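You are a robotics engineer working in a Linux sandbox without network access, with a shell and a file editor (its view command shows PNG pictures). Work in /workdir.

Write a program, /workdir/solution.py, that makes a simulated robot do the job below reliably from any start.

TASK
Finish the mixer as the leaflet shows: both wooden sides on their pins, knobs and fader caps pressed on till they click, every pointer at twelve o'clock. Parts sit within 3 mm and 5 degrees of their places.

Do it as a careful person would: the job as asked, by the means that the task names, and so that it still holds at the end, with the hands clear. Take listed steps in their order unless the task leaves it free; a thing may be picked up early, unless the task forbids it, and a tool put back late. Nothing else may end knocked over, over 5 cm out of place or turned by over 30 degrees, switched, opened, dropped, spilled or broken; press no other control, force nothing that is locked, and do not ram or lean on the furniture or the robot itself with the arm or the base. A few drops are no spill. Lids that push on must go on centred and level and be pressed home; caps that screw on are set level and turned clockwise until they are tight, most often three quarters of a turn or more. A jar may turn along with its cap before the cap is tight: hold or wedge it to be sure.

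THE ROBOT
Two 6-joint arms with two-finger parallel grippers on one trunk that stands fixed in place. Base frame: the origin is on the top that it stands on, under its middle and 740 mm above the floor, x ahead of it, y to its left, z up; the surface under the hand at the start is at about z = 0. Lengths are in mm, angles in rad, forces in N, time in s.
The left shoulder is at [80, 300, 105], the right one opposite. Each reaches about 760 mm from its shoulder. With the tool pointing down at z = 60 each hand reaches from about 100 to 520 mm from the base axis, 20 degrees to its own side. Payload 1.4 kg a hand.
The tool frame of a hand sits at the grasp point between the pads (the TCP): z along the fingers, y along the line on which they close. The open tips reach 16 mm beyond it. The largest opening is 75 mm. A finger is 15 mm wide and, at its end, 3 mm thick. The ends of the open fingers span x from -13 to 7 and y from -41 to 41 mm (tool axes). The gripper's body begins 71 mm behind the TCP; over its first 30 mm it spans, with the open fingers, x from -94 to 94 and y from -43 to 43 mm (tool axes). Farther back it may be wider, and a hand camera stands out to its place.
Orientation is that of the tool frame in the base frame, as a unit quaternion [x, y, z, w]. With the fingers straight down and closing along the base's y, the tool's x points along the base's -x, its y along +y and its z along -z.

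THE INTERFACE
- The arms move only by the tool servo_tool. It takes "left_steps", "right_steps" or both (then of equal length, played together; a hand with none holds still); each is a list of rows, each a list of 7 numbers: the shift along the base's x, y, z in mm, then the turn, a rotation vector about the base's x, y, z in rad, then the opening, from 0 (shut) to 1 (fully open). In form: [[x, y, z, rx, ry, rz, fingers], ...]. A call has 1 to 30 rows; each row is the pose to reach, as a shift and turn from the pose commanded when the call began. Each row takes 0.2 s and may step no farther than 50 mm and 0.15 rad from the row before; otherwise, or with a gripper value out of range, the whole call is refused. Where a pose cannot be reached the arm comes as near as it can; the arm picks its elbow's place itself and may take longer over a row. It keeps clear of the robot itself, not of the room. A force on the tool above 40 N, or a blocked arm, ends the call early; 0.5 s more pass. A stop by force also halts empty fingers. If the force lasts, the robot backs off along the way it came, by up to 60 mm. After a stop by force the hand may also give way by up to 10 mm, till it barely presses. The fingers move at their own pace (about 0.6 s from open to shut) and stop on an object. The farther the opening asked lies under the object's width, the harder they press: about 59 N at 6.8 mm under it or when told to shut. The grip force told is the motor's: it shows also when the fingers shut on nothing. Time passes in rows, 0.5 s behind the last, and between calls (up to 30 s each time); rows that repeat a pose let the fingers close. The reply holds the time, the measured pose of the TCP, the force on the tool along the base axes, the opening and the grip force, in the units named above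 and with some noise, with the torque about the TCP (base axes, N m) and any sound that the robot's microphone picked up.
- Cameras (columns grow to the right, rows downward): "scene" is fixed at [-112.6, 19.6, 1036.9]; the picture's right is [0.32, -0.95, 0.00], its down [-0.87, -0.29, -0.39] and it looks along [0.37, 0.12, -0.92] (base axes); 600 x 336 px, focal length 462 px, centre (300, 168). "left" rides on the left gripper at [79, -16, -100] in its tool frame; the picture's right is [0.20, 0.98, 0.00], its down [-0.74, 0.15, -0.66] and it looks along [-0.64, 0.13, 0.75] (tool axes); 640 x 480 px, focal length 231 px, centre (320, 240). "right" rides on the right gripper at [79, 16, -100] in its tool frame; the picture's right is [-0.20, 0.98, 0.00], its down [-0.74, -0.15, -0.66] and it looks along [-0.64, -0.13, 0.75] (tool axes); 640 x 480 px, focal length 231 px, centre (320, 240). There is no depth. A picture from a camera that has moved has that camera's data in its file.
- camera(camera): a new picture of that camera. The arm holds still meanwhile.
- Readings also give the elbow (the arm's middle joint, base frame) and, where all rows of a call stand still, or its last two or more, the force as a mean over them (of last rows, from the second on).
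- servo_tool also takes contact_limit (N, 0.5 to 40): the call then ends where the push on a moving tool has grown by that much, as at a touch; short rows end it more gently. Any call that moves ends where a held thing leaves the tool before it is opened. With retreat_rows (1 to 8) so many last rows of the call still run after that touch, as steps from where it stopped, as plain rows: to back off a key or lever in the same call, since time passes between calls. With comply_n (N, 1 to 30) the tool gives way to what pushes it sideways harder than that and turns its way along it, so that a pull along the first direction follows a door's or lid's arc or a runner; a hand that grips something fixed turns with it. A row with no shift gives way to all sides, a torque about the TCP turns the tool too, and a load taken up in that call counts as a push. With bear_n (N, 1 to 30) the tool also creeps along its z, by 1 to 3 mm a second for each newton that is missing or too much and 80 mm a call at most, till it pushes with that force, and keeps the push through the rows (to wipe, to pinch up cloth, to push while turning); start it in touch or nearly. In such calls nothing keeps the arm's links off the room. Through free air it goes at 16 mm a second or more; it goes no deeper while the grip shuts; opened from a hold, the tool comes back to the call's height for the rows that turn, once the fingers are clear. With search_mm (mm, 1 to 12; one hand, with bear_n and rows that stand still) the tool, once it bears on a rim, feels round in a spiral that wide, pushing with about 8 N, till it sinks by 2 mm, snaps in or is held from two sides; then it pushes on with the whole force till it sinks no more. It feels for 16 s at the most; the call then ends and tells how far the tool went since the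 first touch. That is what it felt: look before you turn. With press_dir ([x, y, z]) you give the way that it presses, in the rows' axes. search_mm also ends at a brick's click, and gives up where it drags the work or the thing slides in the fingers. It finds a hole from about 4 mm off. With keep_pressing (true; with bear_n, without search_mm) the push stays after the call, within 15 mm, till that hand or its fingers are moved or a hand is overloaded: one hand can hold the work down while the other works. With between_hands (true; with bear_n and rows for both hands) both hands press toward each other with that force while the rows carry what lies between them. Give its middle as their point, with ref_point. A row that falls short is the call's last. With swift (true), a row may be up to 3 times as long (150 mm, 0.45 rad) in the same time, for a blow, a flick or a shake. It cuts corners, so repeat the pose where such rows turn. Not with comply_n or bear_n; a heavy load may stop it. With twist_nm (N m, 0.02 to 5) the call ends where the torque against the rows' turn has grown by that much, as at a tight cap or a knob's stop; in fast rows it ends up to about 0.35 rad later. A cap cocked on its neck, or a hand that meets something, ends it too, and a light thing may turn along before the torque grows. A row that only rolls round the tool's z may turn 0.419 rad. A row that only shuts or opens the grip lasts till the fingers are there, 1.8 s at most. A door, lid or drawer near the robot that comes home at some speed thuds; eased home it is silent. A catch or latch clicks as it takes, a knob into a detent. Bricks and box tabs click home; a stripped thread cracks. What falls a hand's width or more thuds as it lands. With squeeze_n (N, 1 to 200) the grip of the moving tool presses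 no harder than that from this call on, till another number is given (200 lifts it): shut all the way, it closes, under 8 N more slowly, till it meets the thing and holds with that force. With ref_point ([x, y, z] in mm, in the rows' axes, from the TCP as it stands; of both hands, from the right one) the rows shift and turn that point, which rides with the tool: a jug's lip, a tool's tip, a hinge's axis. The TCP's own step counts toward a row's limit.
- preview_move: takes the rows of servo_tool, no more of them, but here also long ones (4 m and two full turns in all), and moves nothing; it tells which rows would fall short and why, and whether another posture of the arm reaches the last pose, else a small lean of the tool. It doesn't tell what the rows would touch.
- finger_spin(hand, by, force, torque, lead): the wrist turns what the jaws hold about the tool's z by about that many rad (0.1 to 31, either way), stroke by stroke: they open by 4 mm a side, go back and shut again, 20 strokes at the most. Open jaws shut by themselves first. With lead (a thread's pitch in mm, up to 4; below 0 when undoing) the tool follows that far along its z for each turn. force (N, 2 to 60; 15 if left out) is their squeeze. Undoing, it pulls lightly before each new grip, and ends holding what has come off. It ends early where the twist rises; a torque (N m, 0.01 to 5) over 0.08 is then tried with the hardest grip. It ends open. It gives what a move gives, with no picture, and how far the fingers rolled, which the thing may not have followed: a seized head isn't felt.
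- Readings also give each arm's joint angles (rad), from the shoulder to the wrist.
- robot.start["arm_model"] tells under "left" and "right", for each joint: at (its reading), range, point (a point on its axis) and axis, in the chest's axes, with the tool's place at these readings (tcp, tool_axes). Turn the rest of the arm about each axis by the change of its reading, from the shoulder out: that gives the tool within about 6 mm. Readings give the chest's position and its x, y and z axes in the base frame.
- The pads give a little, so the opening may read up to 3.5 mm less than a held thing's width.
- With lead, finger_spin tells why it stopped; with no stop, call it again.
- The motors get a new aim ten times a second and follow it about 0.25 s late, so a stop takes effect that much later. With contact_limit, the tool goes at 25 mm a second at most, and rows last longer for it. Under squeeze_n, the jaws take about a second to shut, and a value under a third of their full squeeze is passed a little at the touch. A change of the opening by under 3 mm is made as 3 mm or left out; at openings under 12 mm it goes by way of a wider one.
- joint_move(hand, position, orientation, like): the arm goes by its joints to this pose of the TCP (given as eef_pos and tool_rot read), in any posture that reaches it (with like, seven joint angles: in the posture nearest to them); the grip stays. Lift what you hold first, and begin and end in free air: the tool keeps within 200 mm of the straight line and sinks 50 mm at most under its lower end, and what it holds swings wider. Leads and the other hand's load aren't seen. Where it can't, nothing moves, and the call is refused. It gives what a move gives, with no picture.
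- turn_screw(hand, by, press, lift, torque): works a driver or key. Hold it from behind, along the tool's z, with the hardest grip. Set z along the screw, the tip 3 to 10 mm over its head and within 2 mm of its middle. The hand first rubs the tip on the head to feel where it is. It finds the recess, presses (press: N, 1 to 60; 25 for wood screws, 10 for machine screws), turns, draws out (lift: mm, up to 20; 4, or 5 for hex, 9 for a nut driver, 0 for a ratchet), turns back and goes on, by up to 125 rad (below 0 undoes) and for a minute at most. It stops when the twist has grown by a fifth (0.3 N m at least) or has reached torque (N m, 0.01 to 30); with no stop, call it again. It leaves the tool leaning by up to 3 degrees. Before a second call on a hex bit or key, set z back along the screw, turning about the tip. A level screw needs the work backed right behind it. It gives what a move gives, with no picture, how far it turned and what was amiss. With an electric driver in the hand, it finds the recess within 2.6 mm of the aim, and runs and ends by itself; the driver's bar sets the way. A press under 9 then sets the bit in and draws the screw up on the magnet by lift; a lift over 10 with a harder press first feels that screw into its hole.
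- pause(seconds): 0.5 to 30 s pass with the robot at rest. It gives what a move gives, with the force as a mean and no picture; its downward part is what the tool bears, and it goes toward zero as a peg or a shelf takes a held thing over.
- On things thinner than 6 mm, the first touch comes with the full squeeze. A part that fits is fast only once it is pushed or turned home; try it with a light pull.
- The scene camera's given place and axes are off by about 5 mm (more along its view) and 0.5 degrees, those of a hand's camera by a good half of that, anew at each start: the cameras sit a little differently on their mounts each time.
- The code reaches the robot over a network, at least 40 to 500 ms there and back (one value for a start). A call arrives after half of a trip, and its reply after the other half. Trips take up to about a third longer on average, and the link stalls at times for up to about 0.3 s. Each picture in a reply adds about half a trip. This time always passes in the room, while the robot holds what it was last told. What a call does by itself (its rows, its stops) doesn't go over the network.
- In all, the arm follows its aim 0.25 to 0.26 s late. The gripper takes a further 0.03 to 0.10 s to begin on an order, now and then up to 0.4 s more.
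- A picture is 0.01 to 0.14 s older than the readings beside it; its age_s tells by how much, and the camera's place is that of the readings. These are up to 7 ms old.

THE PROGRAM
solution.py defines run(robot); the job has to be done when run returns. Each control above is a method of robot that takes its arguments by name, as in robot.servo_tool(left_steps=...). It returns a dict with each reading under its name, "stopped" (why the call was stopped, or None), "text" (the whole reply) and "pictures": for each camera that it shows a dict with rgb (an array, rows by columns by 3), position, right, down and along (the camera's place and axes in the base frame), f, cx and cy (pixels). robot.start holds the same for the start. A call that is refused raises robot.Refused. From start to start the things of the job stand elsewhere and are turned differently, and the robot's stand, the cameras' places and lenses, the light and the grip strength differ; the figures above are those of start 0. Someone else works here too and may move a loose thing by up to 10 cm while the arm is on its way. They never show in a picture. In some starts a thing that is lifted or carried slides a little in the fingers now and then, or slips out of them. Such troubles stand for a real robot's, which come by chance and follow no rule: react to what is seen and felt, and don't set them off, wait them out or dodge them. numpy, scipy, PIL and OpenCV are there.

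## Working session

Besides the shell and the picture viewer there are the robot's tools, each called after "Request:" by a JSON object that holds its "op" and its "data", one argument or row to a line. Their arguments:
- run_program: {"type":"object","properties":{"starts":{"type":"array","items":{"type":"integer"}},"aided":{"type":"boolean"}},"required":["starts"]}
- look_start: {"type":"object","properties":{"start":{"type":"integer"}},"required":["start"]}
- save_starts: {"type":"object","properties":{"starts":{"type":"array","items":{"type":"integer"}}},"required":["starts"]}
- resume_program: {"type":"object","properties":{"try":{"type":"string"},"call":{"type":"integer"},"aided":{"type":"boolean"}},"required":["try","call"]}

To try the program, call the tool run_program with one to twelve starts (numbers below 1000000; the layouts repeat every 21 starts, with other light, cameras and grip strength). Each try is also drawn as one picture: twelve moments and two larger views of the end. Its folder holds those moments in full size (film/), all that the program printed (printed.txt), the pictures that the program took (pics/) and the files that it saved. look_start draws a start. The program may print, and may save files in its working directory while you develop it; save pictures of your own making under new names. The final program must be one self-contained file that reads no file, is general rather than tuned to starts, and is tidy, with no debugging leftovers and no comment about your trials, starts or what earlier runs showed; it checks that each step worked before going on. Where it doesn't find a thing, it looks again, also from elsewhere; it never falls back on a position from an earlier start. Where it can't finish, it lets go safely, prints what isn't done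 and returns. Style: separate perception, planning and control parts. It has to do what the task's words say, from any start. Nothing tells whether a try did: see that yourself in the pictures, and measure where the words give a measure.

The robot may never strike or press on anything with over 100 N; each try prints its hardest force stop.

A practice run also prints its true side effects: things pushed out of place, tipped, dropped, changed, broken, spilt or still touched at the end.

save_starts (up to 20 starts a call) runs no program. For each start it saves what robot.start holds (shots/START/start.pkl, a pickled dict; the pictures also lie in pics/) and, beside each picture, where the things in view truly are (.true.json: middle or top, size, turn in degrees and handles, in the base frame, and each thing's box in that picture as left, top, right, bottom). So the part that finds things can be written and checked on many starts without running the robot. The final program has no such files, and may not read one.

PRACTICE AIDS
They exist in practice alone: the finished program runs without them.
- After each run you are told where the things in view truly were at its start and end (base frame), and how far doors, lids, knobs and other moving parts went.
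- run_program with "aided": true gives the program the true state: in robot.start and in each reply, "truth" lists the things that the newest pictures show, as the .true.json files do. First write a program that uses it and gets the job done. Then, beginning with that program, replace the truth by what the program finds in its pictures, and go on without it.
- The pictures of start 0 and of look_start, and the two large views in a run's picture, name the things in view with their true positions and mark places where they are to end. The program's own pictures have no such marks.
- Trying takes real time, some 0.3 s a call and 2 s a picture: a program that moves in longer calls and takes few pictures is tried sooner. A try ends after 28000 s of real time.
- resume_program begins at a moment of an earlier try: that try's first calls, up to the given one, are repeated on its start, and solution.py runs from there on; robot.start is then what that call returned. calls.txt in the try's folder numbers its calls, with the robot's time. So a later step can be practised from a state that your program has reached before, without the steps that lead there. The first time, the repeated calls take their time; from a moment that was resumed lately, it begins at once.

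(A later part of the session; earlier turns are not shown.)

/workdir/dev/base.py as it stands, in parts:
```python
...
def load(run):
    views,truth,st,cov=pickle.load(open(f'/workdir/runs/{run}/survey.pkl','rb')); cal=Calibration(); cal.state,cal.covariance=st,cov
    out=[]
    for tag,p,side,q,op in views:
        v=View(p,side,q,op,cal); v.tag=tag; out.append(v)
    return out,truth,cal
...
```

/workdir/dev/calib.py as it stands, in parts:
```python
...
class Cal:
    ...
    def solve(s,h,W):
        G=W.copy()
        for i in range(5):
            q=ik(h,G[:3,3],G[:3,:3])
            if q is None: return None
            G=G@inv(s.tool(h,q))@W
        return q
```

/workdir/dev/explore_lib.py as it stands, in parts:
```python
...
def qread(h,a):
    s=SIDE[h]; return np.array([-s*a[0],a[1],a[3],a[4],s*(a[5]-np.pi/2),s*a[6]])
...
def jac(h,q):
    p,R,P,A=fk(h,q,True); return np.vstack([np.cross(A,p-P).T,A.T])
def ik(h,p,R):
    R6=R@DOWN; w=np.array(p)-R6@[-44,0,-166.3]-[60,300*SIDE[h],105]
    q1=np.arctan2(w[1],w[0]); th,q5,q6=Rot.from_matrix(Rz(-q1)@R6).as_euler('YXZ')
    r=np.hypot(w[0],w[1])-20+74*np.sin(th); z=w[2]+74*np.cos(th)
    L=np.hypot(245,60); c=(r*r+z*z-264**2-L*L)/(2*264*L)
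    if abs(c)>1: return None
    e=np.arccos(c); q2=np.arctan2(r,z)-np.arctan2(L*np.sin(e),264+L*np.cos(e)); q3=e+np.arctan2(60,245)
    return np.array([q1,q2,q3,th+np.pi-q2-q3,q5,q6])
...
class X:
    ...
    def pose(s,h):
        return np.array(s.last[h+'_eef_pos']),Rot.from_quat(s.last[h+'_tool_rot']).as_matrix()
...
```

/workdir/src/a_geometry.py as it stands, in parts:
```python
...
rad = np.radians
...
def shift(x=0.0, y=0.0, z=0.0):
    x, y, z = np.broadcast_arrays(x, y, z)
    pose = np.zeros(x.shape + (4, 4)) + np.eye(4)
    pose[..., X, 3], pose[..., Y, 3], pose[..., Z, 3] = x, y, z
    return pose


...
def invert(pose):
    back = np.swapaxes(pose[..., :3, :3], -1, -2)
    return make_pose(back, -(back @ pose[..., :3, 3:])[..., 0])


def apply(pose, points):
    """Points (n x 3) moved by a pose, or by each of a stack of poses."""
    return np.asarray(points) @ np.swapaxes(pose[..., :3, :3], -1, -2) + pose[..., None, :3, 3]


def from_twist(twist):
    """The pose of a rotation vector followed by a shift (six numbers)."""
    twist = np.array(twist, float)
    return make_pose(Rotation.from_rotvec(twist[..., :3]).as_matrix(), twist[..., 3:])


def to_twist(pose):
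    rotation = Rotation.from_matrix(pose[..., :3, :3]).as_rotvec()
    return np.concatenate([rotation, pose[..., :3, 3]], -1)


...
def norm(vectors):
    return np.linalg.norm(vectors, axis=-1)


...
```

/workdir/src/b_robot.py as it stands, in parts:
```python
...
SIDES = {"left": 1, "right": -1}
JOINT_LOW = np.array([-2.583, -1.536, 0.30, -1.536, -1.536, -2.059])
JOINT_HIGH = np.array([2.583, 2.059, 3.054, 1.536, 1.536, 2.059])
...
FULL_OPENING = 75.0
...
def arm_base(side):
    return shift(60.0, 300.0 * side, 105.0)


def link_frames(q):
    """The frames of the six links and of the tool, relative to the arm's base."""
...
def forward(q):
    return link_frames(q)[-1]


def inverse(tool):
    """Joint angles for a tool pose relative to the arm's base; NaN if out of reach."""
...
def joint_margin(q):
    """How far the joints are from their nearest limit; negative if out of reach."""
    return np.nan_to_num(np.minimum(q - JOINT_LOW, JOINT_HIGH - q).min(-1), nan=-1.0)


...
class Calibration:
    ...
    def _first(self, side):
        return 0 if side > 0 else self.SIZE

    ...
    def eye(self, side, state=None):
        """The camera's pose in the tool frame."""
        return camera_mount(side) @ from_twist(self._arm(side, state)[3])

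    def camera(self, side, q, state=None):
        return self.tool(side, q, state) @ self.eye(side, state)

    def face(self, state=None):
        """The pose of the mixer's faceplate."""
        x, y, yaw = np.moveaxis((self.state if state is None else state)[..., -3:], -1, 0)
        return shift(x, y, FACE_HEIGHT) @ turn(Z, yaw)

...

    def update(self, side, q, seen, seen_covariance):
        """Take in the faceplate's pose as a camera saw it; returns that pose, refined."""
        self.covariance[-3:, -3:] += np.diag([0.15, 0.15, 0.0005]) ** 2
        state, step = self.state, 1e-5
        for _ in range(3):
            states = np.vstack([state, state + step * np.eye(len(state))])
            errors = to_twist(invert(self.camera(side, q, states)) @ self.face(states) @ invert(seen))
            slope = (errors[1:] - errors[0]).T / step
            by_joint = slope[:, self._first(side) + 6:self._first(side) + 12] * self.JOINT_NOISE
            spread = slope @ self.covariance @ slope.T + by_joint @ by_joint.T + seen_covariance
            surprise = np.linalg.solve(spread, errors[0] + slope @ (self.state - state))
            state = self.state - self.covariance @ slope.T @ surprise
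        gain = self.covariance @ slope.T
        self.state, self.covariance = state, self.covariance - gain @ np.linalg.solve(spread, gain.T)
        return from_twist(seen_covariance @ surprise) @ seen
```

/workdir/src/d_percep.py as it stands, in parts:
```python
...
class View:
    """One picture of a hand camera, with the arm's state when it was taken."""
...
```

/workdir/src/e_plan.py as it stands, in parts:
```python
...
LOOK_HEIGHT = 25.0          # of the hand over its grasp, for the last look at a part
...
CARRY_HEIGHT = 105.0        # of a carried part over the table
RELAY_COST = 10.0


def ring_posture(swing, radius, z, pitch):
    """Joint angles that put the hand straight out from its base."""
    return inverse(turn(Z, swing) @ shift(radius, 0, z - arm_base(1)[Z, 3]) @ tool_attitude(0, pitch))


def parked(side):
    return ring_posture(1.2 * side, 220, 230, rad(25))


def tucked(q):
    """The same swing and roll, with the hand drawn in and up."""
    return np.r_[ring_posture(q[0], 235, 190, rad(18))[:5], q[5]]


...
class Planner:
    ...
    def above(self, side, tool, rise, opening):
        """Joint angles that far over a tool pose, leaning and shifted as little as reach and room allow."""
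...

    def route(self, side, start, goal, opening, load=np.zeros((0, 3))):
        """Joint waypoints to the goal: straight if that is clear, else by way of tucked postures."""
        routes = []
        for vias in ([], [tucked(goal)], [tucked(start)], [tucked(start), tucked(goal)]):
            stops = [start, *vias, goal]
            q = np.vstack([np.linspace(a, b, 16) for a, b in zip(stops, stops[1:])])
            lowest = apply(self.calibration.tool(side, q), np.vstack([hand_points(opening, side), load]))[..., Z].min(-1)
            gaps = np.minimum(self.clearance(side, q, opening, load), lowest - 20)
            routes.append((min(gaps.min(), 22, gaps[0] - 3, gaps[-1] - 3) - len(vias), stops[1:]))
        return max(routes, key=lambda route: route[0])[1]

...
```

```bash
cd /workdir && sed -n 120,200p runs/012_start13/printed.txt; awk '/^def run/{p=1} p' runs/012_start13/solution.py; cat dev/s3.py; head -30 runs/012_start13/calls.txt
```

```text
  seen [-0.1 -0.9 19.4] [-0.2  0.1  0.1]
  part [ 1.7  1.  12.2] [ 0.3 -0.5  0.1] lagz 3.7 F [-2.0, 1.3, 1.0] 16.0 222.0 
off (-1, 0)
 look 85 89 [ 0.001 -0.252  0.212 -0.331 -1.262 -0.672]
  part [-0.3 -0.2 16.7] [-0.1  0.2 -0.2] lagz -2.3 F [2.3, -1.4, -0.5] 16.0 227.3 
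  seen [-0.5 -0.1 16.5] [-0.2  0.3 -0.2]
  part [ 0.1  0.4 12.6] [ 0.1 -0.1 -0.2] lagz 1.2 F [1.1, -0.2, 0.2] 16.0 230.3 
off (0, 1)
 look 85 89 [-0.538 -0.076 -0.263 -1.136  0.098 -1.833]
  part [-1.3 -0.3 17.7] [-0.2  0.1  0. ] lagz -1.4 F [-3.7, 1.8, -1.8] 16.0 235.6 
  seen [-1.3  0.2 17.9] [-0.2  0.2  0.1]
  part [ 2.   0.7 12.4] [ 0.  -0.2  0.1] lagz 2.3 F [2.6, -1.0, 2.9] 16.0 238.8 
off (0, -1)
 look 85 89 [-0.061 -0.621 -0.173 -1.666 -3.046  0.606]
  part [-1.2 -0.7 18. ] [-0.1  0.   0. ] lagz -1.0 F [2.0, -1.5, 0.5] 16.0 244.2 
  seen [-1.8 -0.5 18.2] [-0.2  0.2 -0. ]
  part [ 0.4 -0.3 10.6] [-0.1 -0.  -0.2] lagz 0.9 F [0.1, 0.0, 0.0] 16.0 247.6 
off (2, 0)
 look 85 89 [-0.097  0.322 -0.096  0.19   1.624  0.841]
  part [-0.6  0.6 18.5] [-0.1  0.2  0. ] lagz -0.6 F [-2.0, 2.2, -1.2] 16.0 253.1 
  seen [-0.2  0.7 18.6] [ 0.   0.2 -0. ]
  part [ 0.7 -0.4 10.2] [0.1 0.2 0.1] lagz 0.7 F [-0.9, 0.2, -0.3] 16.0 256.5 
off (-2, 0)
 look 84 89 [-0.195 -0.546 -0.114 -2.157 -0.779 -0.773]
  part [-1.7 -0.9 17.5] [-0.3  0.3 -0.1] lagz -1.5 F [-0.5, 1.0, -0.9] 16.0 261.8 
  seen [-2.1 -0.5 17.6] [-0.3  0.4 -0. ]
  part [-0.  -0.2 10.7] [-0.2 -0.1  0. ] lagz 0.3 F [1.6, -0.2, 0.0] 16.0 265.0 
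off (0, 2)
 look 85 90 [-0.255 -0.43  -0.037  0.288  1.527 -0.467]
  part [-0.8 -0.7 17.4] [-0.4  0.3  0. ] lagz -1.7 F [-1.6, 1.5, -0.9] 16.0 270.3 
  seen [-1.1 -0.3 17.4] [-0.3  0.3  0. ]
  part [ 0.8  2.  12.6] [-0.1 -0.2 -0.2] lagz 1.9 F [-1.1, -0.8, 1.2] 16.0 273.5 
off (0, -2)
 look 85 89 [ 0.394  0.624 -0.184 -0.931  0.664  2.616]
  part [-1.   0.3 17.7] [-0.2  0.2  0.1] lagz -1.3 F [-2.9, 1.3, -1.1] 16.0 278.9 
  seen [-0.6 -0.2 17.9] [-0.1  0.2 -0.1]
  part [ 0.7 -0.6 10.6] [ 0.1 -0.2  0.1] lagz 0.5 F [2.0, -0.4, 0.2] 16.0 282.0 
off (0, 0)
 look 85 89 [-0.374 -0.811  0.011 -1.304 -2.47  -2.416]
  part [ 0.4 -0.4 18.4] [ 0.  -0.1 -0.2] lagz -0.5 F [2.6, -1.8, 0.1] 16.0 287.4 
  seen [-0.2  0.2 18.5] [-0.1  0.  -0.1]
  part [-0.5  0.6  9.1] [-0.3 -0.1  0.1] lagz -0.4 F [-2.8, 1.1, -1.3] 16.0 290.8 
  part [ 0.6 -0.1  9.2] [-0.1 -0.1  0. ] lagz 2.7 F [3.2, -1.9, 1.1] 16.0 291.7 
  part [0.4 0.2 6.8] [-0.1 -0.1  0. ] lagz 3.3 F [0.7, 0.1, 1.4] 16.0 292.7 
  part [-0.   0.2  3.9] [-0.1 -0.1 -0. ] lagz 3.4 F [1.1, -1.7, 0.9] 16.0 293.7 
  part [0.2 0.6 2.6] [-0.1 -0.2  0.1] lagz 5.1 F [1.5, -1.4, 4.5] 16.0 294.7 
  part [0.3 0.5 2.5] [-0.1 -0.2  0. ] lagz 8.0 F [2.7, -2.1, 4.6] 16.0 295.6 
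  part [0.4 0.4 2.3] [-0.1 -0.4  0. ] lagz 10.8 F [2.9, -1.8, 7.0] 16.0 296.6 
  part [0.7 0.3 2.1] [ 0.1 -0.7  0. ] lagz 13.6 F [2.8, 0.2, 7.9] 16.0 297.6 
  part [0.3 0.2 1. ] [ 0.  -0.5  0. ] lagz 15.5 F [2.3, -0.7, 8.8] 16.0 298.6 {'heard': 'snap'}
l at [337.6  72.3  72. ] lag [0.1 0.5 0.6] dq [ 0. -3.  1. -0. -1. -1.] F [-0.2, 0.4, 0.0] op 16.0  299.7 
  part [-0.1  0.4  1.6] [ 0.  -0.6 -0.1] lagz 0.6 F [-0.2, 0.4, 0.0] 16.0 299.7 
l at [337.6  72.2  72. ] lag [0.1 0.4 0.6] dq [ 0. -3.  1. -0. -1.  1.] F [0.0, -0.5, 0.1] op 29.9  301.1 
l at [336.6  73.4 106.2] lag [-0.9  1.6 -5.2] dq [ 4.  7. 14. -7. -1. -1.] F [-2.2, 0.9, -2.0] op 29.9  302.4 
 look 92 96 [-0.088  0.221 -0.01  -0.045 -0.163  0.529]
def run(robot):
    x=Y(robot); x.setup(); h='left'
    def trials(M,S,tip,offs,hover=6,depth=4,amp=1.3):
        for off in offs:
            print('off',off); E=x.over(h,M,S,tip+hover,j=False)
            d=S[:3,:3]@(np.r_[off,0]-E[:3,3]*[1,1,0]); Z=E[2,3]-tip+depth
            n=int(Z/1.0); x.shake(h,[d+[0,0,-Z*(i+1)/n] for i in range(n)]+[d+[0,0,-Z]]*3,[2.2,1.8]+[amp]*(n-2)+[1.2,.9,.6]); E=x.rep(h,M,S)
            if off is not offs[-1]: x.rel(h,[0,0,Z+6],quiet=True,step=6)
    def press(M,S,n=16):
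        for i in range(n):
            r=x.rel(h,[0,0,-3],quiet=True); E=x.rep(h,M,S)
            if r['stopped'] or r[h+'_wrist_force'][2]>22 or r.get('heard'): break
        x.pic(h); x.go(h,x.W(h)); x.rep(h,M,S); x.rel(h,[0,0,0],g=.4,hold=2); x.rel(h,[0,0,40],step=15); x.settle(h); x.look(h)
    try:
        x.go(h,T(tool(-30,5),[340,120,125]),True); x.settle(h); x.look(h)
        M=x.pick(h,PANV,at(326,150,0,-88),T(tool(90),[0,-15,54-8+16]))
        S=x.cal.face()@at(-114,0,0)
        x.over(h,M,S,7); trials(M,S,-20,[(0,0),(-1,1.5),(-.5,0)],hover=26,depth=3)
        press(M,S)
        M=x.pick(h,CAPV,at(398,211,0,37),T(tool(-90),[0,0,19]),wl=1)
        S=x.cal.face()@at(-42,-55,0,180)
        x.over(h,M,S,18); trials(M,S,11,[(0,0),(1,0),(-1,0),(0,1.5),(0,-1.5),(2,0),(0,3),(0,0)])
        press(M,S)
        M=x.pick(h,knobV(),at(402,292,0,-167),T(tool(90),[0,0,19]))
        S=x.cal.face()@at(-82,68,0,12)
        x.over(h,M,S,18); trials(M,S,13,[(0,0),(1,0),(-1,0),(0,1),(0,-1),(2,0),(-2,0),(0,2),(0,-2),(0,0)])
        press(M,S)
    finally: x.save()

import pickle,time
def run(robot):
    cal=Calibration(); arms=[Arm(robot,n,cal) for n in SIDES]
    for a in arms: a.move([ring_posture(a.q[0],290,300,rad(30)),parked(a.side)],grip=0)
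    a=arms[0]; a.move(ring_posture(0,260,150,0),grip=33)
    def prev(q):
        P=forward(q); row=np.r_[P[:3,3]-a.aim[:3,3],Rotation.from_matrix(P[:3,:3]@a.aim[:3,:3].T).as_rotvec(),33/75]
        try: r=robot.preview_move(left_steps=[row.tolist()])
        except robot.Refused as e: return {'text':'REF '+str(e)}
        return r
    out=[]; rng=np.random.default_rng(int(abs(robot.start['left_eef_pos'][0]*10))); G=GRASPS[STEPS[1]].poses
    while len(out)<450:
        own=rng.random()<.75; p=np.array([rng.uniform(-30,130),rng.uniform(-170,170)]); d=norm(np.maximum(abs(p)-[36,100],0))
        if not 18<d<60: continue
        T=shift(60+p[0],(300 if own else -300)+p[1])@turn(Z,rng.uniform(0,7))@G; q=cal.joints(1,T); q=q[joint_margin(q)>.04]
        if not len(q): continue
        g=body_clearance(apply(arm_base(1),np.concatenate([apply(forward(q),hand_points(33,1)),wrist_points(q)],-2)))
        q=q[(g>-24)&(g<8)]
        if len(q): q=q[rng.integers(len(q))]; out.append((q,prev(q)['text']))
    pickle.dump((out,arms[1].q),open('prev.pkl','wb'))
1 1.8 s servo_tool
2 5.0 s servo_tool
3 5.0 s camera
4 6.9 s servo_tool
5 7.9 s servo_tool
6 11.1 s servo_tool
7 11.2 s camera
8 12.4 s servo_tool
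9 15.6 s servo_tool
10 16.9 s servo_tool
11 18.1 s servo_tool
12 18.2 s camera
13 19.4 s servo_tool
14 20.6 s servo_tool
15 23.8 s servo_tool
16 23.9 s camera
17 24.8 s servo_tool
18 27.9 s servo_tool
19 28.0 s camera
20 34.7 s servo_tool
21 36.7 s servo_tool
22 37.4 s servo_tool
23 40.7 s servo_tool
24 40.8 s camera
25 47.3 s servo_tool
26 49.3 s servo_tool
27 50.1 s servo_tool
28 53.2 s servo_tool
29 53.3 s camera
30 60.0 s servo_tool
```

```bash
cd /workdir && cat start0/pics/000_scene.json | head -40; python3 -c "
import pickle
L=pickle.load(open('tmp/layouts.pkl','rb'))
for s in sorted(L):
    m=L[s][0]; print(s,m['centre'],m['yaw'],len(L[s]))
print(L[0][:4])
"
```

```text
{"position": [-112.6, 19.6, 1036.9], "right": [0.3172, -0.9484, 0.0], "down": [-0.8728, -0.292, -0.391], "along": [0.3708, 0.124, -0.9204], "f": 461.6, "cx": 300.0, "cy": 168.0, "age_s": 0.051}0 [351.0, 87.0, 31.0] -89.0 17
1 [327.0, 20.0, 31.0] -90.0 17
2 [321.0, -134.0, 31.0] -89.0 16
3 [256.0, 265.0, 31.0] -93.0 16
4 [279.0, 365.0, 31.0] -1.0 18
5 [317.0, -17.0, 31.0] 175.0 17
6 [288.0, -211.0, 31.0] 176.0 17
7 [276.0, -11.0, 31.0] -93.0 17
8 [341.0, -28.0, 31.0] -94.0 16
9 [322.0, -409.0, 31.0] -89.0 17
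10 [320.0, -6.0, 31.0] -92.0 17
11 [353.0, -126.0, 31.0] -89.0 16
12 [326.0, -124.0, 31.0] -86.0 17
13 [281.0, -14.0, 31.0] -84.0 16
14 [304.0, 61.0, 31.0] 2.0 17
15 [317.0, -157.0, 31.0] -86.0 17
16 [261.0, 96.0, 31.0] 96.0 17
17 [351.0, 17.0, 31.0] -91.0 16
18 [323.0, -22.0, 31.0] -89.0 17
19 [348.0, -128.0, 31.0] -85.0 16
20 [206.0, -20.0, 31.0] 2.0 16
[{'name': 'mixer', 'centre': [351.0, 87.0, 31.0], 'size': [245.0, 190.0, 61.0], 'yaw': -89.0, 'tilt': 0, 'foot_top_z': [0.0, 61.0], 'box': [0, 0, 233, 192]}, {'name': 'walnut side panel', 'centre': [294.0, 243.0, 27.0], 'size': [16.0, 190.0, 54.0], 'yaw': -90.0, 'tilt': 0, 'foot_top_z': [0.0, 54.0], 'box': [245, 0, 292, 148]}, {'name': 'walnut side panel', 'centre': [197.0, -29.0, 27.0], 'size': [16.0, 190.0, 54.0], 'yaw': -175.0, 'tilt': 0, 'foot_top_z': [0.0, 54.0]}, {'name': 'red mixer knob', 'centre': [276.0, 321.0, 9.0], 'size': [17.0, 17.0, 18.0], 'yaw': 143.0, 'tilt': 0, 'foot_top_z': [0.0, 18.0]}]
```

```bash
cd /workdir && sed -n 1,200p dev/explore_lib.py | head -90; python3 -c "
import pickle
L=pickle.load(open('runs/012_start13/log.pkl','rb')); print(type(L),len(L)); print(L[5] if not isinstance(L,dict) else list(L)[:5])" | cut -c1-1500
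```

```text
import numpy as np, pickle, time
from scipy.spatial.transform import Rotation as Rot
np.set_printoptions(precision=3,suppress=True,linewidth=150)
DOWN=np.array([[-1.,0,0],[0,1,0],[0,0,-1]])
def Rz(a): return Rot.from_euler('z',a).as_matrix()
def Ry(a): return Rot.from_euler('y',a).as_matrix()
def Rx(a): return Rot.from_euler('x',a).as_matrix()
rad=np.radians
SIDE={'left':1.,'right':-1.}
LO=np.array([-2.583,-1.536,0.30,-1.536,-1.536,-2.059]); HI=np.array([2.583,2.059,3.054,1.536,1.536,2.059])
def qread(h,a):
    s=SIDE[h]; return np.array([-s*a[0],a[1],a[3],a[4],s*(a[5]-np.pi/2),s*a[6]])
def fk(h,q,full=False):
    b=np.array([60,300*SIDE[h],105.]); R1=Rz(q[0]); sh=b+R1@[20,0,0]
    R2=R1@Ry(q[1]); el=sh+R2@[0,0,264]; R3=R2@Ry(q[2]-np.pi/2); j4=el+R3@[245,0,60]
    R4=R3@Ry(q[3]-np.pi/2); w=j4+R4@[0,0,-74]; R5=R4@Rx(q[4]); R6=R5@Rz(q[5]); p=w+R6@[-44,0,-166.3]
    if full: return p,R6@DOWN,np.array([b,sh,el,j4,w,w]),np.array([R1[:,2],R1[:,1],R1[:,1],R1[:,1],R4[:,0],R5[:,2]])
    return p,R6@DOWN
def jac(h,q):
    p,R,P,A=fk(h,q,True); return np.vstack([np.cross(A,p-P).T,A.T])
def ik(h,p,R):
    R6=R@DOWN; w=np.array(p)-R6@[-44,0,-166.3]-[60,300*SIDE[h],105]
    q1=np.arctan2(w[1],w[0]); th,q5,q6=Rot.from_matrix(Rz(-q1)@R6).as_euler('YXZ')
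    r=np.hypot(w[0],w[1])-20+74*np.sin(th); z=w[2]+74*np.cos(th)
    L=np.hypot(245,60); c=(r*r+z*z-264**2-L*L)/(2*264*L)
    if abs(c)>1: return None
    e=np.arccos(c); q2=np.arctan2(r,z)-np.arctan2(L*np.sin(e),264+L*np.cos(e)); q3=e+np.arctan2(60,245)
    return np.array([q1,q2,q3,th+np.pi-q2-q3,q5,q6])
def ok(q,m=0.03): return q is not None and (q>LO+m).all() and (q<HI-m).all()
def tool(yaw,pitch=0,roll=0): return Rz(rad(yaw))@Ry(-rad(pitch))@Rx(rad(roll))@DOWN
class X:
    def __init__(s,robot):
        s.r=robot; s.last=robot.start; s.grip={'left':1.,'right':1.}; s.log=[('start',{},{k:v for k,v in robot.start.items()})]
        s.cmd={h:s.pose(h) for h in SIDE}
    def call(s,name,**kw):
        r=getattr(s.r,name)(**kw); s.log.append((name,kw,dict(r),dict(s.cmd)))
        if 'left_eef_pos' in r: s.last=r
        return r
    def pose(s,h):
        return np.array(s.last[h+'_eef_pos']),Rot.from_quat(s.last[h+'_tool_rot']).as_matrix()
    def q(s,h): return qread(h,s.last[h+'_joint angles'])
    def poses(s,h,poses,g=None,quiet=False,**kw):
        if g is not None: s.grip[h]=g
        for i in range(0,len(poses),30):
            p0,R0=s.cmd[h]
            rows=[[float(v) for v in list(p-p0)+list(Rot.from_matrix(R@R0.T).as_rotvec())+[s.grip[h]]] for p,R in poses[i:i+30]]
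            s.cmd[h]=poses[i:i+30][-1]
            r=s.call('servo_tool',**{h+'_steps':rows},**kw)
        p,R=s.pose(h)
        extra=[l for l in r['text'].split('\n') if not l.startswith(('clock','left_','right_','chest','left joints','right joints'))]
        if not quiet: print(h[0],'at',p,'lag',p-s.cmd[h][0],'dq',((s.q(h)-ik(h,*s.cmd[h]))*1000).round(),'F',r[h+'_wrist_force'],'op',r[h+'_opening'],r['stopped'] or '',r['clock'],extra or '')
        return r
    def line(s,h,p,R=None,step=40,hold=1,n=None,**kw):
        p0,R0=s.cmd[h]; R=R0 if R is None else R; p=np.array(p,float)
        rv=Rot.from_matrix(R@R0.T).as_rotvec()
        n=n or max(1,int(np.ceil(max(np.linalg.norm(p-p0)/step,np.linalg.norm(rv)/0.14))))
        P=[(p0+(p-p0)*(i+1)/n,Rot.from_rotvec(rv*(i+1)/n).as_matrix()@R0) for i in range(n)]
        return s.poses(h,P+[P[-1]]*hold,**kw)
    def rel(s,h,d,**kw): return s.line(h,s.cmd[h][0]+np.array(d),**kw)
    def joint(s,h,p,R,hold=1,**kw):
        q0=ik(h,*s.cmd[h]); q1=ik(h,p,R)
        for n in range(1,90):
            P=[fk(h,q0+(q1-q0)*i/n) for i in range(n+1)]
            if all(np.linalg.norm(a[0]-b[0])<45 and Rot.from_matrix(a[1]@b[1].T).magnitude()<.14 for a,b in zip(P,P[1:])): break
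        return s.poses(h,P[1:]+[P[-1]]*hold,**kw)
    def pic(s,c): return s.call('camera',camera=c)['pictures'][c]
    def save(s): pickle.dump(s.log,open('log.pkl','wb'))
<class 'list'> 192
('servo_tool', {'left_steps': [[-0.10876155765868134, -0.11692717108269335, -23.00803952893787, -6.028110326807408e-06, 2.277151502976847e-05, -1.1197507111783376e-06, 0.5], [-0.21752311531736268, -0.2338543421653867, -46.01607905787574, -1.205622065360674e-05, 4.55430300595435e-05, -2.2395014223547655e-06, 0.5]]}, {'stopped': None, 'text': "clock: 7.9\nleft_eef_pos: [310.3, 145.4, 87.4]\nleft_tool_rot: [-0.006, 0.999, -0.03, -0.01]\nleft_wrist_force: [3.5, -2.3, 1.7]\nleft_torque: [0.04, 0.05, -0.05]\nleft_opening: 38.1\nleft_grasp_force: 0.0\nleft_joint angles: [0.45, 0.23, 0.0, 1.723, 1.182, 1.51, 0.463]\nleft_elbow: [132.2, 264.9, 362.0]\nright_eef_pos: [397.4, -294.6, 119.2]\nright_tool_rot: [0.001, 1.0, 0.005, -0.016]\nright_wrist_force: [0.1, 0.3, -0.3]\nright_torque: [-0.02, 0.0, -0.03]\nright_opening: 75.0\nright_grasp_force: 0.0\nright_joint angles: [0.01, 0.461, 0.0, 1.286, 1.428, 1.562, 0.01]\nright_elbow: [196.9, -299.1, 342.0]\nleft joints allow a turn about the tool's z of: [2.618, -1.571]\nchest position: [0.0, -0.1, 105.1]\nchest axes: [[1.0, 0.0, 0.0], [0.0, 1.0, 0.0], [0.0, 0.0, 1.0]]", 'clock': 7.9, 'left_eef_pos': [310.3, 145.4, 87.4], 'left_tool_rot': [-0.006, 0.999, -0.03, -0.01], 'left_wrist_force': [3.5, -2.3, 1.7], 'left_torque': [0.04, 0.05, -0.05], 'left_opening': 38.1, 'left_grasp_force': 0.0, 'left_joint angles': [0.45, 0.23, 0.0, 1.723, 1.182, 1.51, 0.463], 'left_elbow': [132.2, 264.9, 362.0], 'right_eef_pos': [397.4, -294.6, 119.2], 'right_tool
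       [-0.022727  ,  0.99797119, -0.05947263],
       [ 0.02199352, -0.05897451, -0.99801718]])), 'right': (array([ 397.4, -294.8,  119.2]), array([[-0.99948614,  0.00215939, -0.03198098],
       [ 0.00183948,  0.99994801,  0.01002917],
       [ 0.03200098,  0.00996519, -0.99943816]]))})
```

```bash
cd /workdir && cat > tmp/k9.py <<'E'
exec(open('dev/explore_lib.py').read())
L=pickle.load(open('runs/012_start13/log.pkl','rb')); h='left'; D=[];T=[]
for e in L[1:]:
    if e[0]!='servo_tool': continue
    r=e[2]; q=qread(h,r['left_joint angles']); dq=ik(h,*e[3][h])-q
    J=jac(h,q); J[:3]/=1000; tau=-J.T@np.r_[r['left_wrist_force'],r['left_torque']]
    D.append(dq);T.append(tau)
    if r['left_wrist_force'][2]>7: print((dq*1000).round(),tau.round(2))
D=np.array(D);T=np.array(T)
for j in range(6): print(j,np.polyfit(D[:,j],T[:,j],1).round(2),np.corrcoef(D[:,j],T[:,j])[0,1].round(2))
E
python3 tmp/k9.py
```

```text
[ -1.  37.  36. -43.   7.  11.] [-0.07  3.18  2.84 -0.21  0.31 -0.04]
[  0.  14.  28. -36.  -1.   1.] [-0.11  2.09  2.23  0.11  0.16 -0.05]
[  1.  17.  34. -48.   1.   1.] [-0.34  2.63  2.67  0.01  0.08 -0.01]
[  0.  26.  36. -52.   1.   1.] [-0.09  2.64  2.19 -0.43  0.17 -0.01]
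[  0.  29.  44. -62.   1.   1.] [-0.03  3.43  3.36 -0.03  0.32 -0.07]
[ -2.  34.  50. -72.   3.   3.] [-0.19  4.17  4.24  0.05  0.39 -0.15]
[  0.  40.  55. -82.   3.   3.] [-0.22  4.48  4.57  0.1   0.42 -0.12]
[ -1.  17.  28. -32.   1.   4.] [-0.37  2.13  2.01  0.16  0.09 -0.06]
[ -1.  18.  32. -40.   1.   4.] [-0.16  2.34  2.42  0.27  0.28 -0.1 ]
[ -2.  17.  30. -37.   6.   2.] [-0.7   2.65  2.32  0.27 -0.04 -0.06]
[ -2.  18.  35. -45.   6.   2.] [-0.35  2.92  2.51  0.23  0.16 -0.11]
0 [ 5.62 -0.03] 0.06
1 [74.26  0.18] 0.76
2 [70.11  0.07] 0.85
3 [-2.99  0.05] -0.1
4 [17.28  0.01] 0.3
5 [ 3.69 -0.03] 0.16
```

```bash
cd /workdir && python3 - <<'E'
import re
p='src/b_robot.py'; s=open(p).read()
i=s.index("    def update(self, side, q, seen, seen_covariance):")
s=s[:i]+'''    def _correct(self, side, errors_of, noise):
        """One iterated Kalman step on a measurement's errors, given as a function of states."""
        state, step = self.state, 1e-5
        for _ in range(3):
            errors = errors_of(np.vstack([state, state + step * np.eye(len(state))]))
            slope = (errors[1:] - errors[0]).T / step
            by_joint = slope[:, self._first(side) + 6:self._first(side) + 12] * self.JOINT_NOISE
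            spread = slope @ self.covariance @ slope.T + by_joint @ by_joint.T + noise
            surprise = np.linalg.solve(spread, errors[0] + slope @ (self.state - state))
            state = self.state - self.covariance @ slope.T @ surprise
        gain = self.covariance @ slope.T
        self.state, self.covariance = state, self.covariance - gain @ np.linalg.solve(spread, gain.T)
        return surprise

    def note_face(self, side, q, seen, seen_covariance):
        """Take in the faceplate's pose as a camera saw it; returns that pose, refined."""
        def errors_of(states):
            return to_twist(invert(self.camera(side, q, states)) @ self.face(states) @ invert(seen))

        self.covariance[-3:, -3:] += np.diag([0.15, 0.15, 0.0005]) ** 2
        return from_twist(seen_covariance @ self._correct(side, errors_of, seen_covariance)) @ seen

    def note_touch(self, side, q, point, height, spread):
        """Take in that a point of the tool frame rests on something at this height."""
        self._correct(side, lambda states: apply(self.tool(side, q, states), [point])[..., Z] - height, spread ** 2)
'''
open(p,'w').write(s)

p='src/e_plan.py'; s=open(p).read()
s=s.replace('''RELAY_COST = 10.0
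''','''RELAY_COST = 10.0
HIGH_RING = rad(np.linspace(90, -90, 7)), 290, 300, rad(30)     # swings, radius, height and pitch of a sweep
LOW_RING = rad(np.linspace(-90, 90, 6)), 200, 165, rad(8)
''')
s=s.replace('''def parked(side):''','''def sweep_postures(side, swings, *ring):
    return ring_posture(side * swings, *ring)


def parked(side):''')
s=s.replace('''    def route(self, side, start, goal, opening, load=np.zeros((0, 3))):
        """Joint waypoints to the goal: straight if that is clear, else by way of tucked postures."""
        routes = []
        for vias in ([], [tucked(goal)], [tucked(start)], [tucked(start), tucked(goal)]):
''','''    def climb(self, side, tool, rise, opening):
        """Joint waypoints from just over a tool pose up to that far over it."""
        return [self.calibration.joints(side, shift(z=LOOK_HEIGHT) @ tool),
                *(self.above(side, tool, step, opening) for step in np.arange(rise, 50, -40)[::-1])]

    def route(self, side, start, goal, opening, load=np.zeros((0, 3))):
        """Joint waypoints to the goal: straight if that is clear, else by way of tucked postures."""
        routes, ends = [], np.array([start, goal])
        rolled = np.c_[ends[:, :5], ends[::-1, 5]]
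        for vias in ([], [tucked(goal)], [tucked(start)], [tucked(start), tucked(goal)], [rolled[0]], [rolled[1]],
                     [tucked(start), tucked(rolled[1])], [tucked(rolled[0]), tucked(goal)]):
''')
open(p,'w').write(s)
E
cat > src/f_control.py <<'E'


# =============================================================================
# Control
# =============================================================================

class Fault(Exception):
    """A step did not go as planned."""


class Arm:
    """One arm: its latest readings, and the pose from which its next move is counted."""

    ROW_SHIFT, ROW_TURN, ROWS_PER_CALL = 46.0, 0.14, 22
    FRICTION_BAND = np.array([7, 13, -11, 8, -9, 8]) * 1e-3
    JOINT_STIFFNESS = 85e3      # of shoulder and elbow, in N mm per rad

    def __init__(self, robot, name, calibration):
        self.robot, self.name, self.side, self.calibration = robot, name, SIDES[name], calibration
        self._read(robot.start)
        self.aim, self.grip = forward(self.q), self.opening

    def _read(self, reply):
        a = reply[f"{self.name}_joint angles"]
        tool = forward([-self.side * a[0], a[1], a[3], a[4], self.side * (a[5] - np.pi / 2), self.side * a[6]])
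        tool[:3, 3] = np.array(reply[f"{self.name}_eef_pos"]) - arm_base(self.side)[:3, 3]
        self.q = inverse(tool)
        self.opening = reply[f"{self.name}_opening"]
        self.reply = reply  #DBG

    @property
    def tool(self):
        return self.calibration.tool(self.side, self.q)

    def joints(self, tool, heights=0.0):
        return self.calibration.joints(self.side, shift(z=heights) @ tool)

    def _poses(self, waypoints):
        """Tool poses through the waypoints, by straight lines in joint space, one for each row."""
        if joint_margin(waypoints).min() < -0.02:
            raise Fault("a pose is out of reach")
        last, poses = inverse(self.aim), []
        for q in np.clip(waypoints, JOINT_LOW + 0.01, JOINT_HIGH - 0.01):
            for count in itertools.count(1):
                line = forward(np.linspace(last, q, count + 1))
                steps = to_twist(invert(line[:-1]) @ line[1:])
                if norm(steps[:, :3]).max() < self.ROW_TURN and norm(steps[:, 3:]).max() < self.ROW_SHIFT:
                    break
            last = q
            poses += list(line[1:])
        return np.array(poses)

    def _rows(self, poses):
        turns = Rotation.from_matrix(poses[:, :3, :3] @ self.aim[:3, :3].T).as_rotvec()
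        rows = np.c_[poses[:, :3, 3] - self.aim[:3, 3], turns, np.full(len(poses), self.grip / FULL_OPENING)]
        return {f"{self.name}_steps": rows.tolist()}

    def can_reach(self, waypoints):
        """Whether the robot itself agrees to go there."""
        rows = self._rows(self._poses(np.atleast_2d(waypoints))[-self.ROWS_PER_CALL:])
        return self.robot.preview_move(**rows)["text"].startswith("every row is in reach")

    def move(self, waypoints, grip=None):
        """Run through joint waypoints. Returns what was heard on the way."""
        self.grip = self.grip if grip is None else min(grip, FULL_OPENING)
        poses, heard = self._poses(np.atleast_2d(waypoints)), ""
        for chunk in np.split(poses, range(len(poses) - self.ROWS_PER_CALL, 0, -self.ROWS_PER_CALL)[::-1]):
            reply = self.robot.servo_tool(**self._rows(chunk))
            self._read(reply)
            self.aim = chunk[-1]
            heard += reply.get("heard") or ""
            if reply.get("heard") or reply["stopped"]: log("  heard", reply.get("heard"), "stopped", reply["stopped"])  #DBG
            if reply["stopped"] or "out of reach" in reply["text"]:
                log(reply["text"][:300].replace("\n", " | "))  #DBG
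                self.aim = forward(self.q)
                raise Fault(reply["stopped"] or "the arm fell short")
        return heard

    def set_grip(self, opening):
        self.move([inverse(self.aim)] * 2, opening)

    def _shaken(self, path, strengths):
        """A joint path with a to-and-fro on top that keeps the joints from sticking."""
        if joint_margin(path).min() < 0:
            raise Fault("a pose is out of reach")
        shaken = path + ((-1.0) ** np.arange(len(strengths)) * strengths)[:, None] * self.FRICTION_BAND
        return np.vstack([np.clip(shaken, JOINT_LOW, JOINT_HIGH), path[-1]])

    def settle(self, waypoints, grip=None):
        """Move through free air; a fading shake then brings the joints to the middle of their friction and play."""
        waypoints = np.atleast_2d(waypoints)
        self.move(np.vstack([waypoints, self._shaken(waypoints[-1:], np.linspace(3, 0.5, 12))]), grip)
        self.aim = forward(self.q)

    def lower(self, tool, heights):
        """Shake the tool down through these heights over a pose. Returns the height that it got to."""
        strengths = np.r_[2.2, 1.8, np.full(len(heights), 1.3)][:len(heights)]
        self.move(self._shaken(self.joints(tool, np.r_[heights, [heights[-1]] * 3]), np.r_[strengths, 1.2, 0.9, 0.6]))
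        return self.tool[Z, 3] - tool[Z, 3]

    def press(self, tool, force):
        """Push on what stops the tool at a pose, by aiming as far under it as the joints give. True at a click."""
        frames = np.array(link_frames(self.q))
        depth = 3 + force * (norm(frames[1:3, :2, 3] - frames[-1, :2, 3]) ** 2).sum() / self.JOINT_STIFFNESS
        start = self.calibration.tool(self.side, inverse(self.aim))[Z, 3] - tool[Z, 3]
        return "snap" in self.move(self.joints(tool, np.r_[np.linspace(start, -depth, 9)[1:], -depth]))

    def ease_off(self):
        self.move([self.q] * 2)

    def look(self):
        picture = self.robot.camera(camera=self.name)["pictures"][self.name]
        return View(picture, self.side, self.q, self.opening, self.calibration)
E
```

```text
(no output)
```

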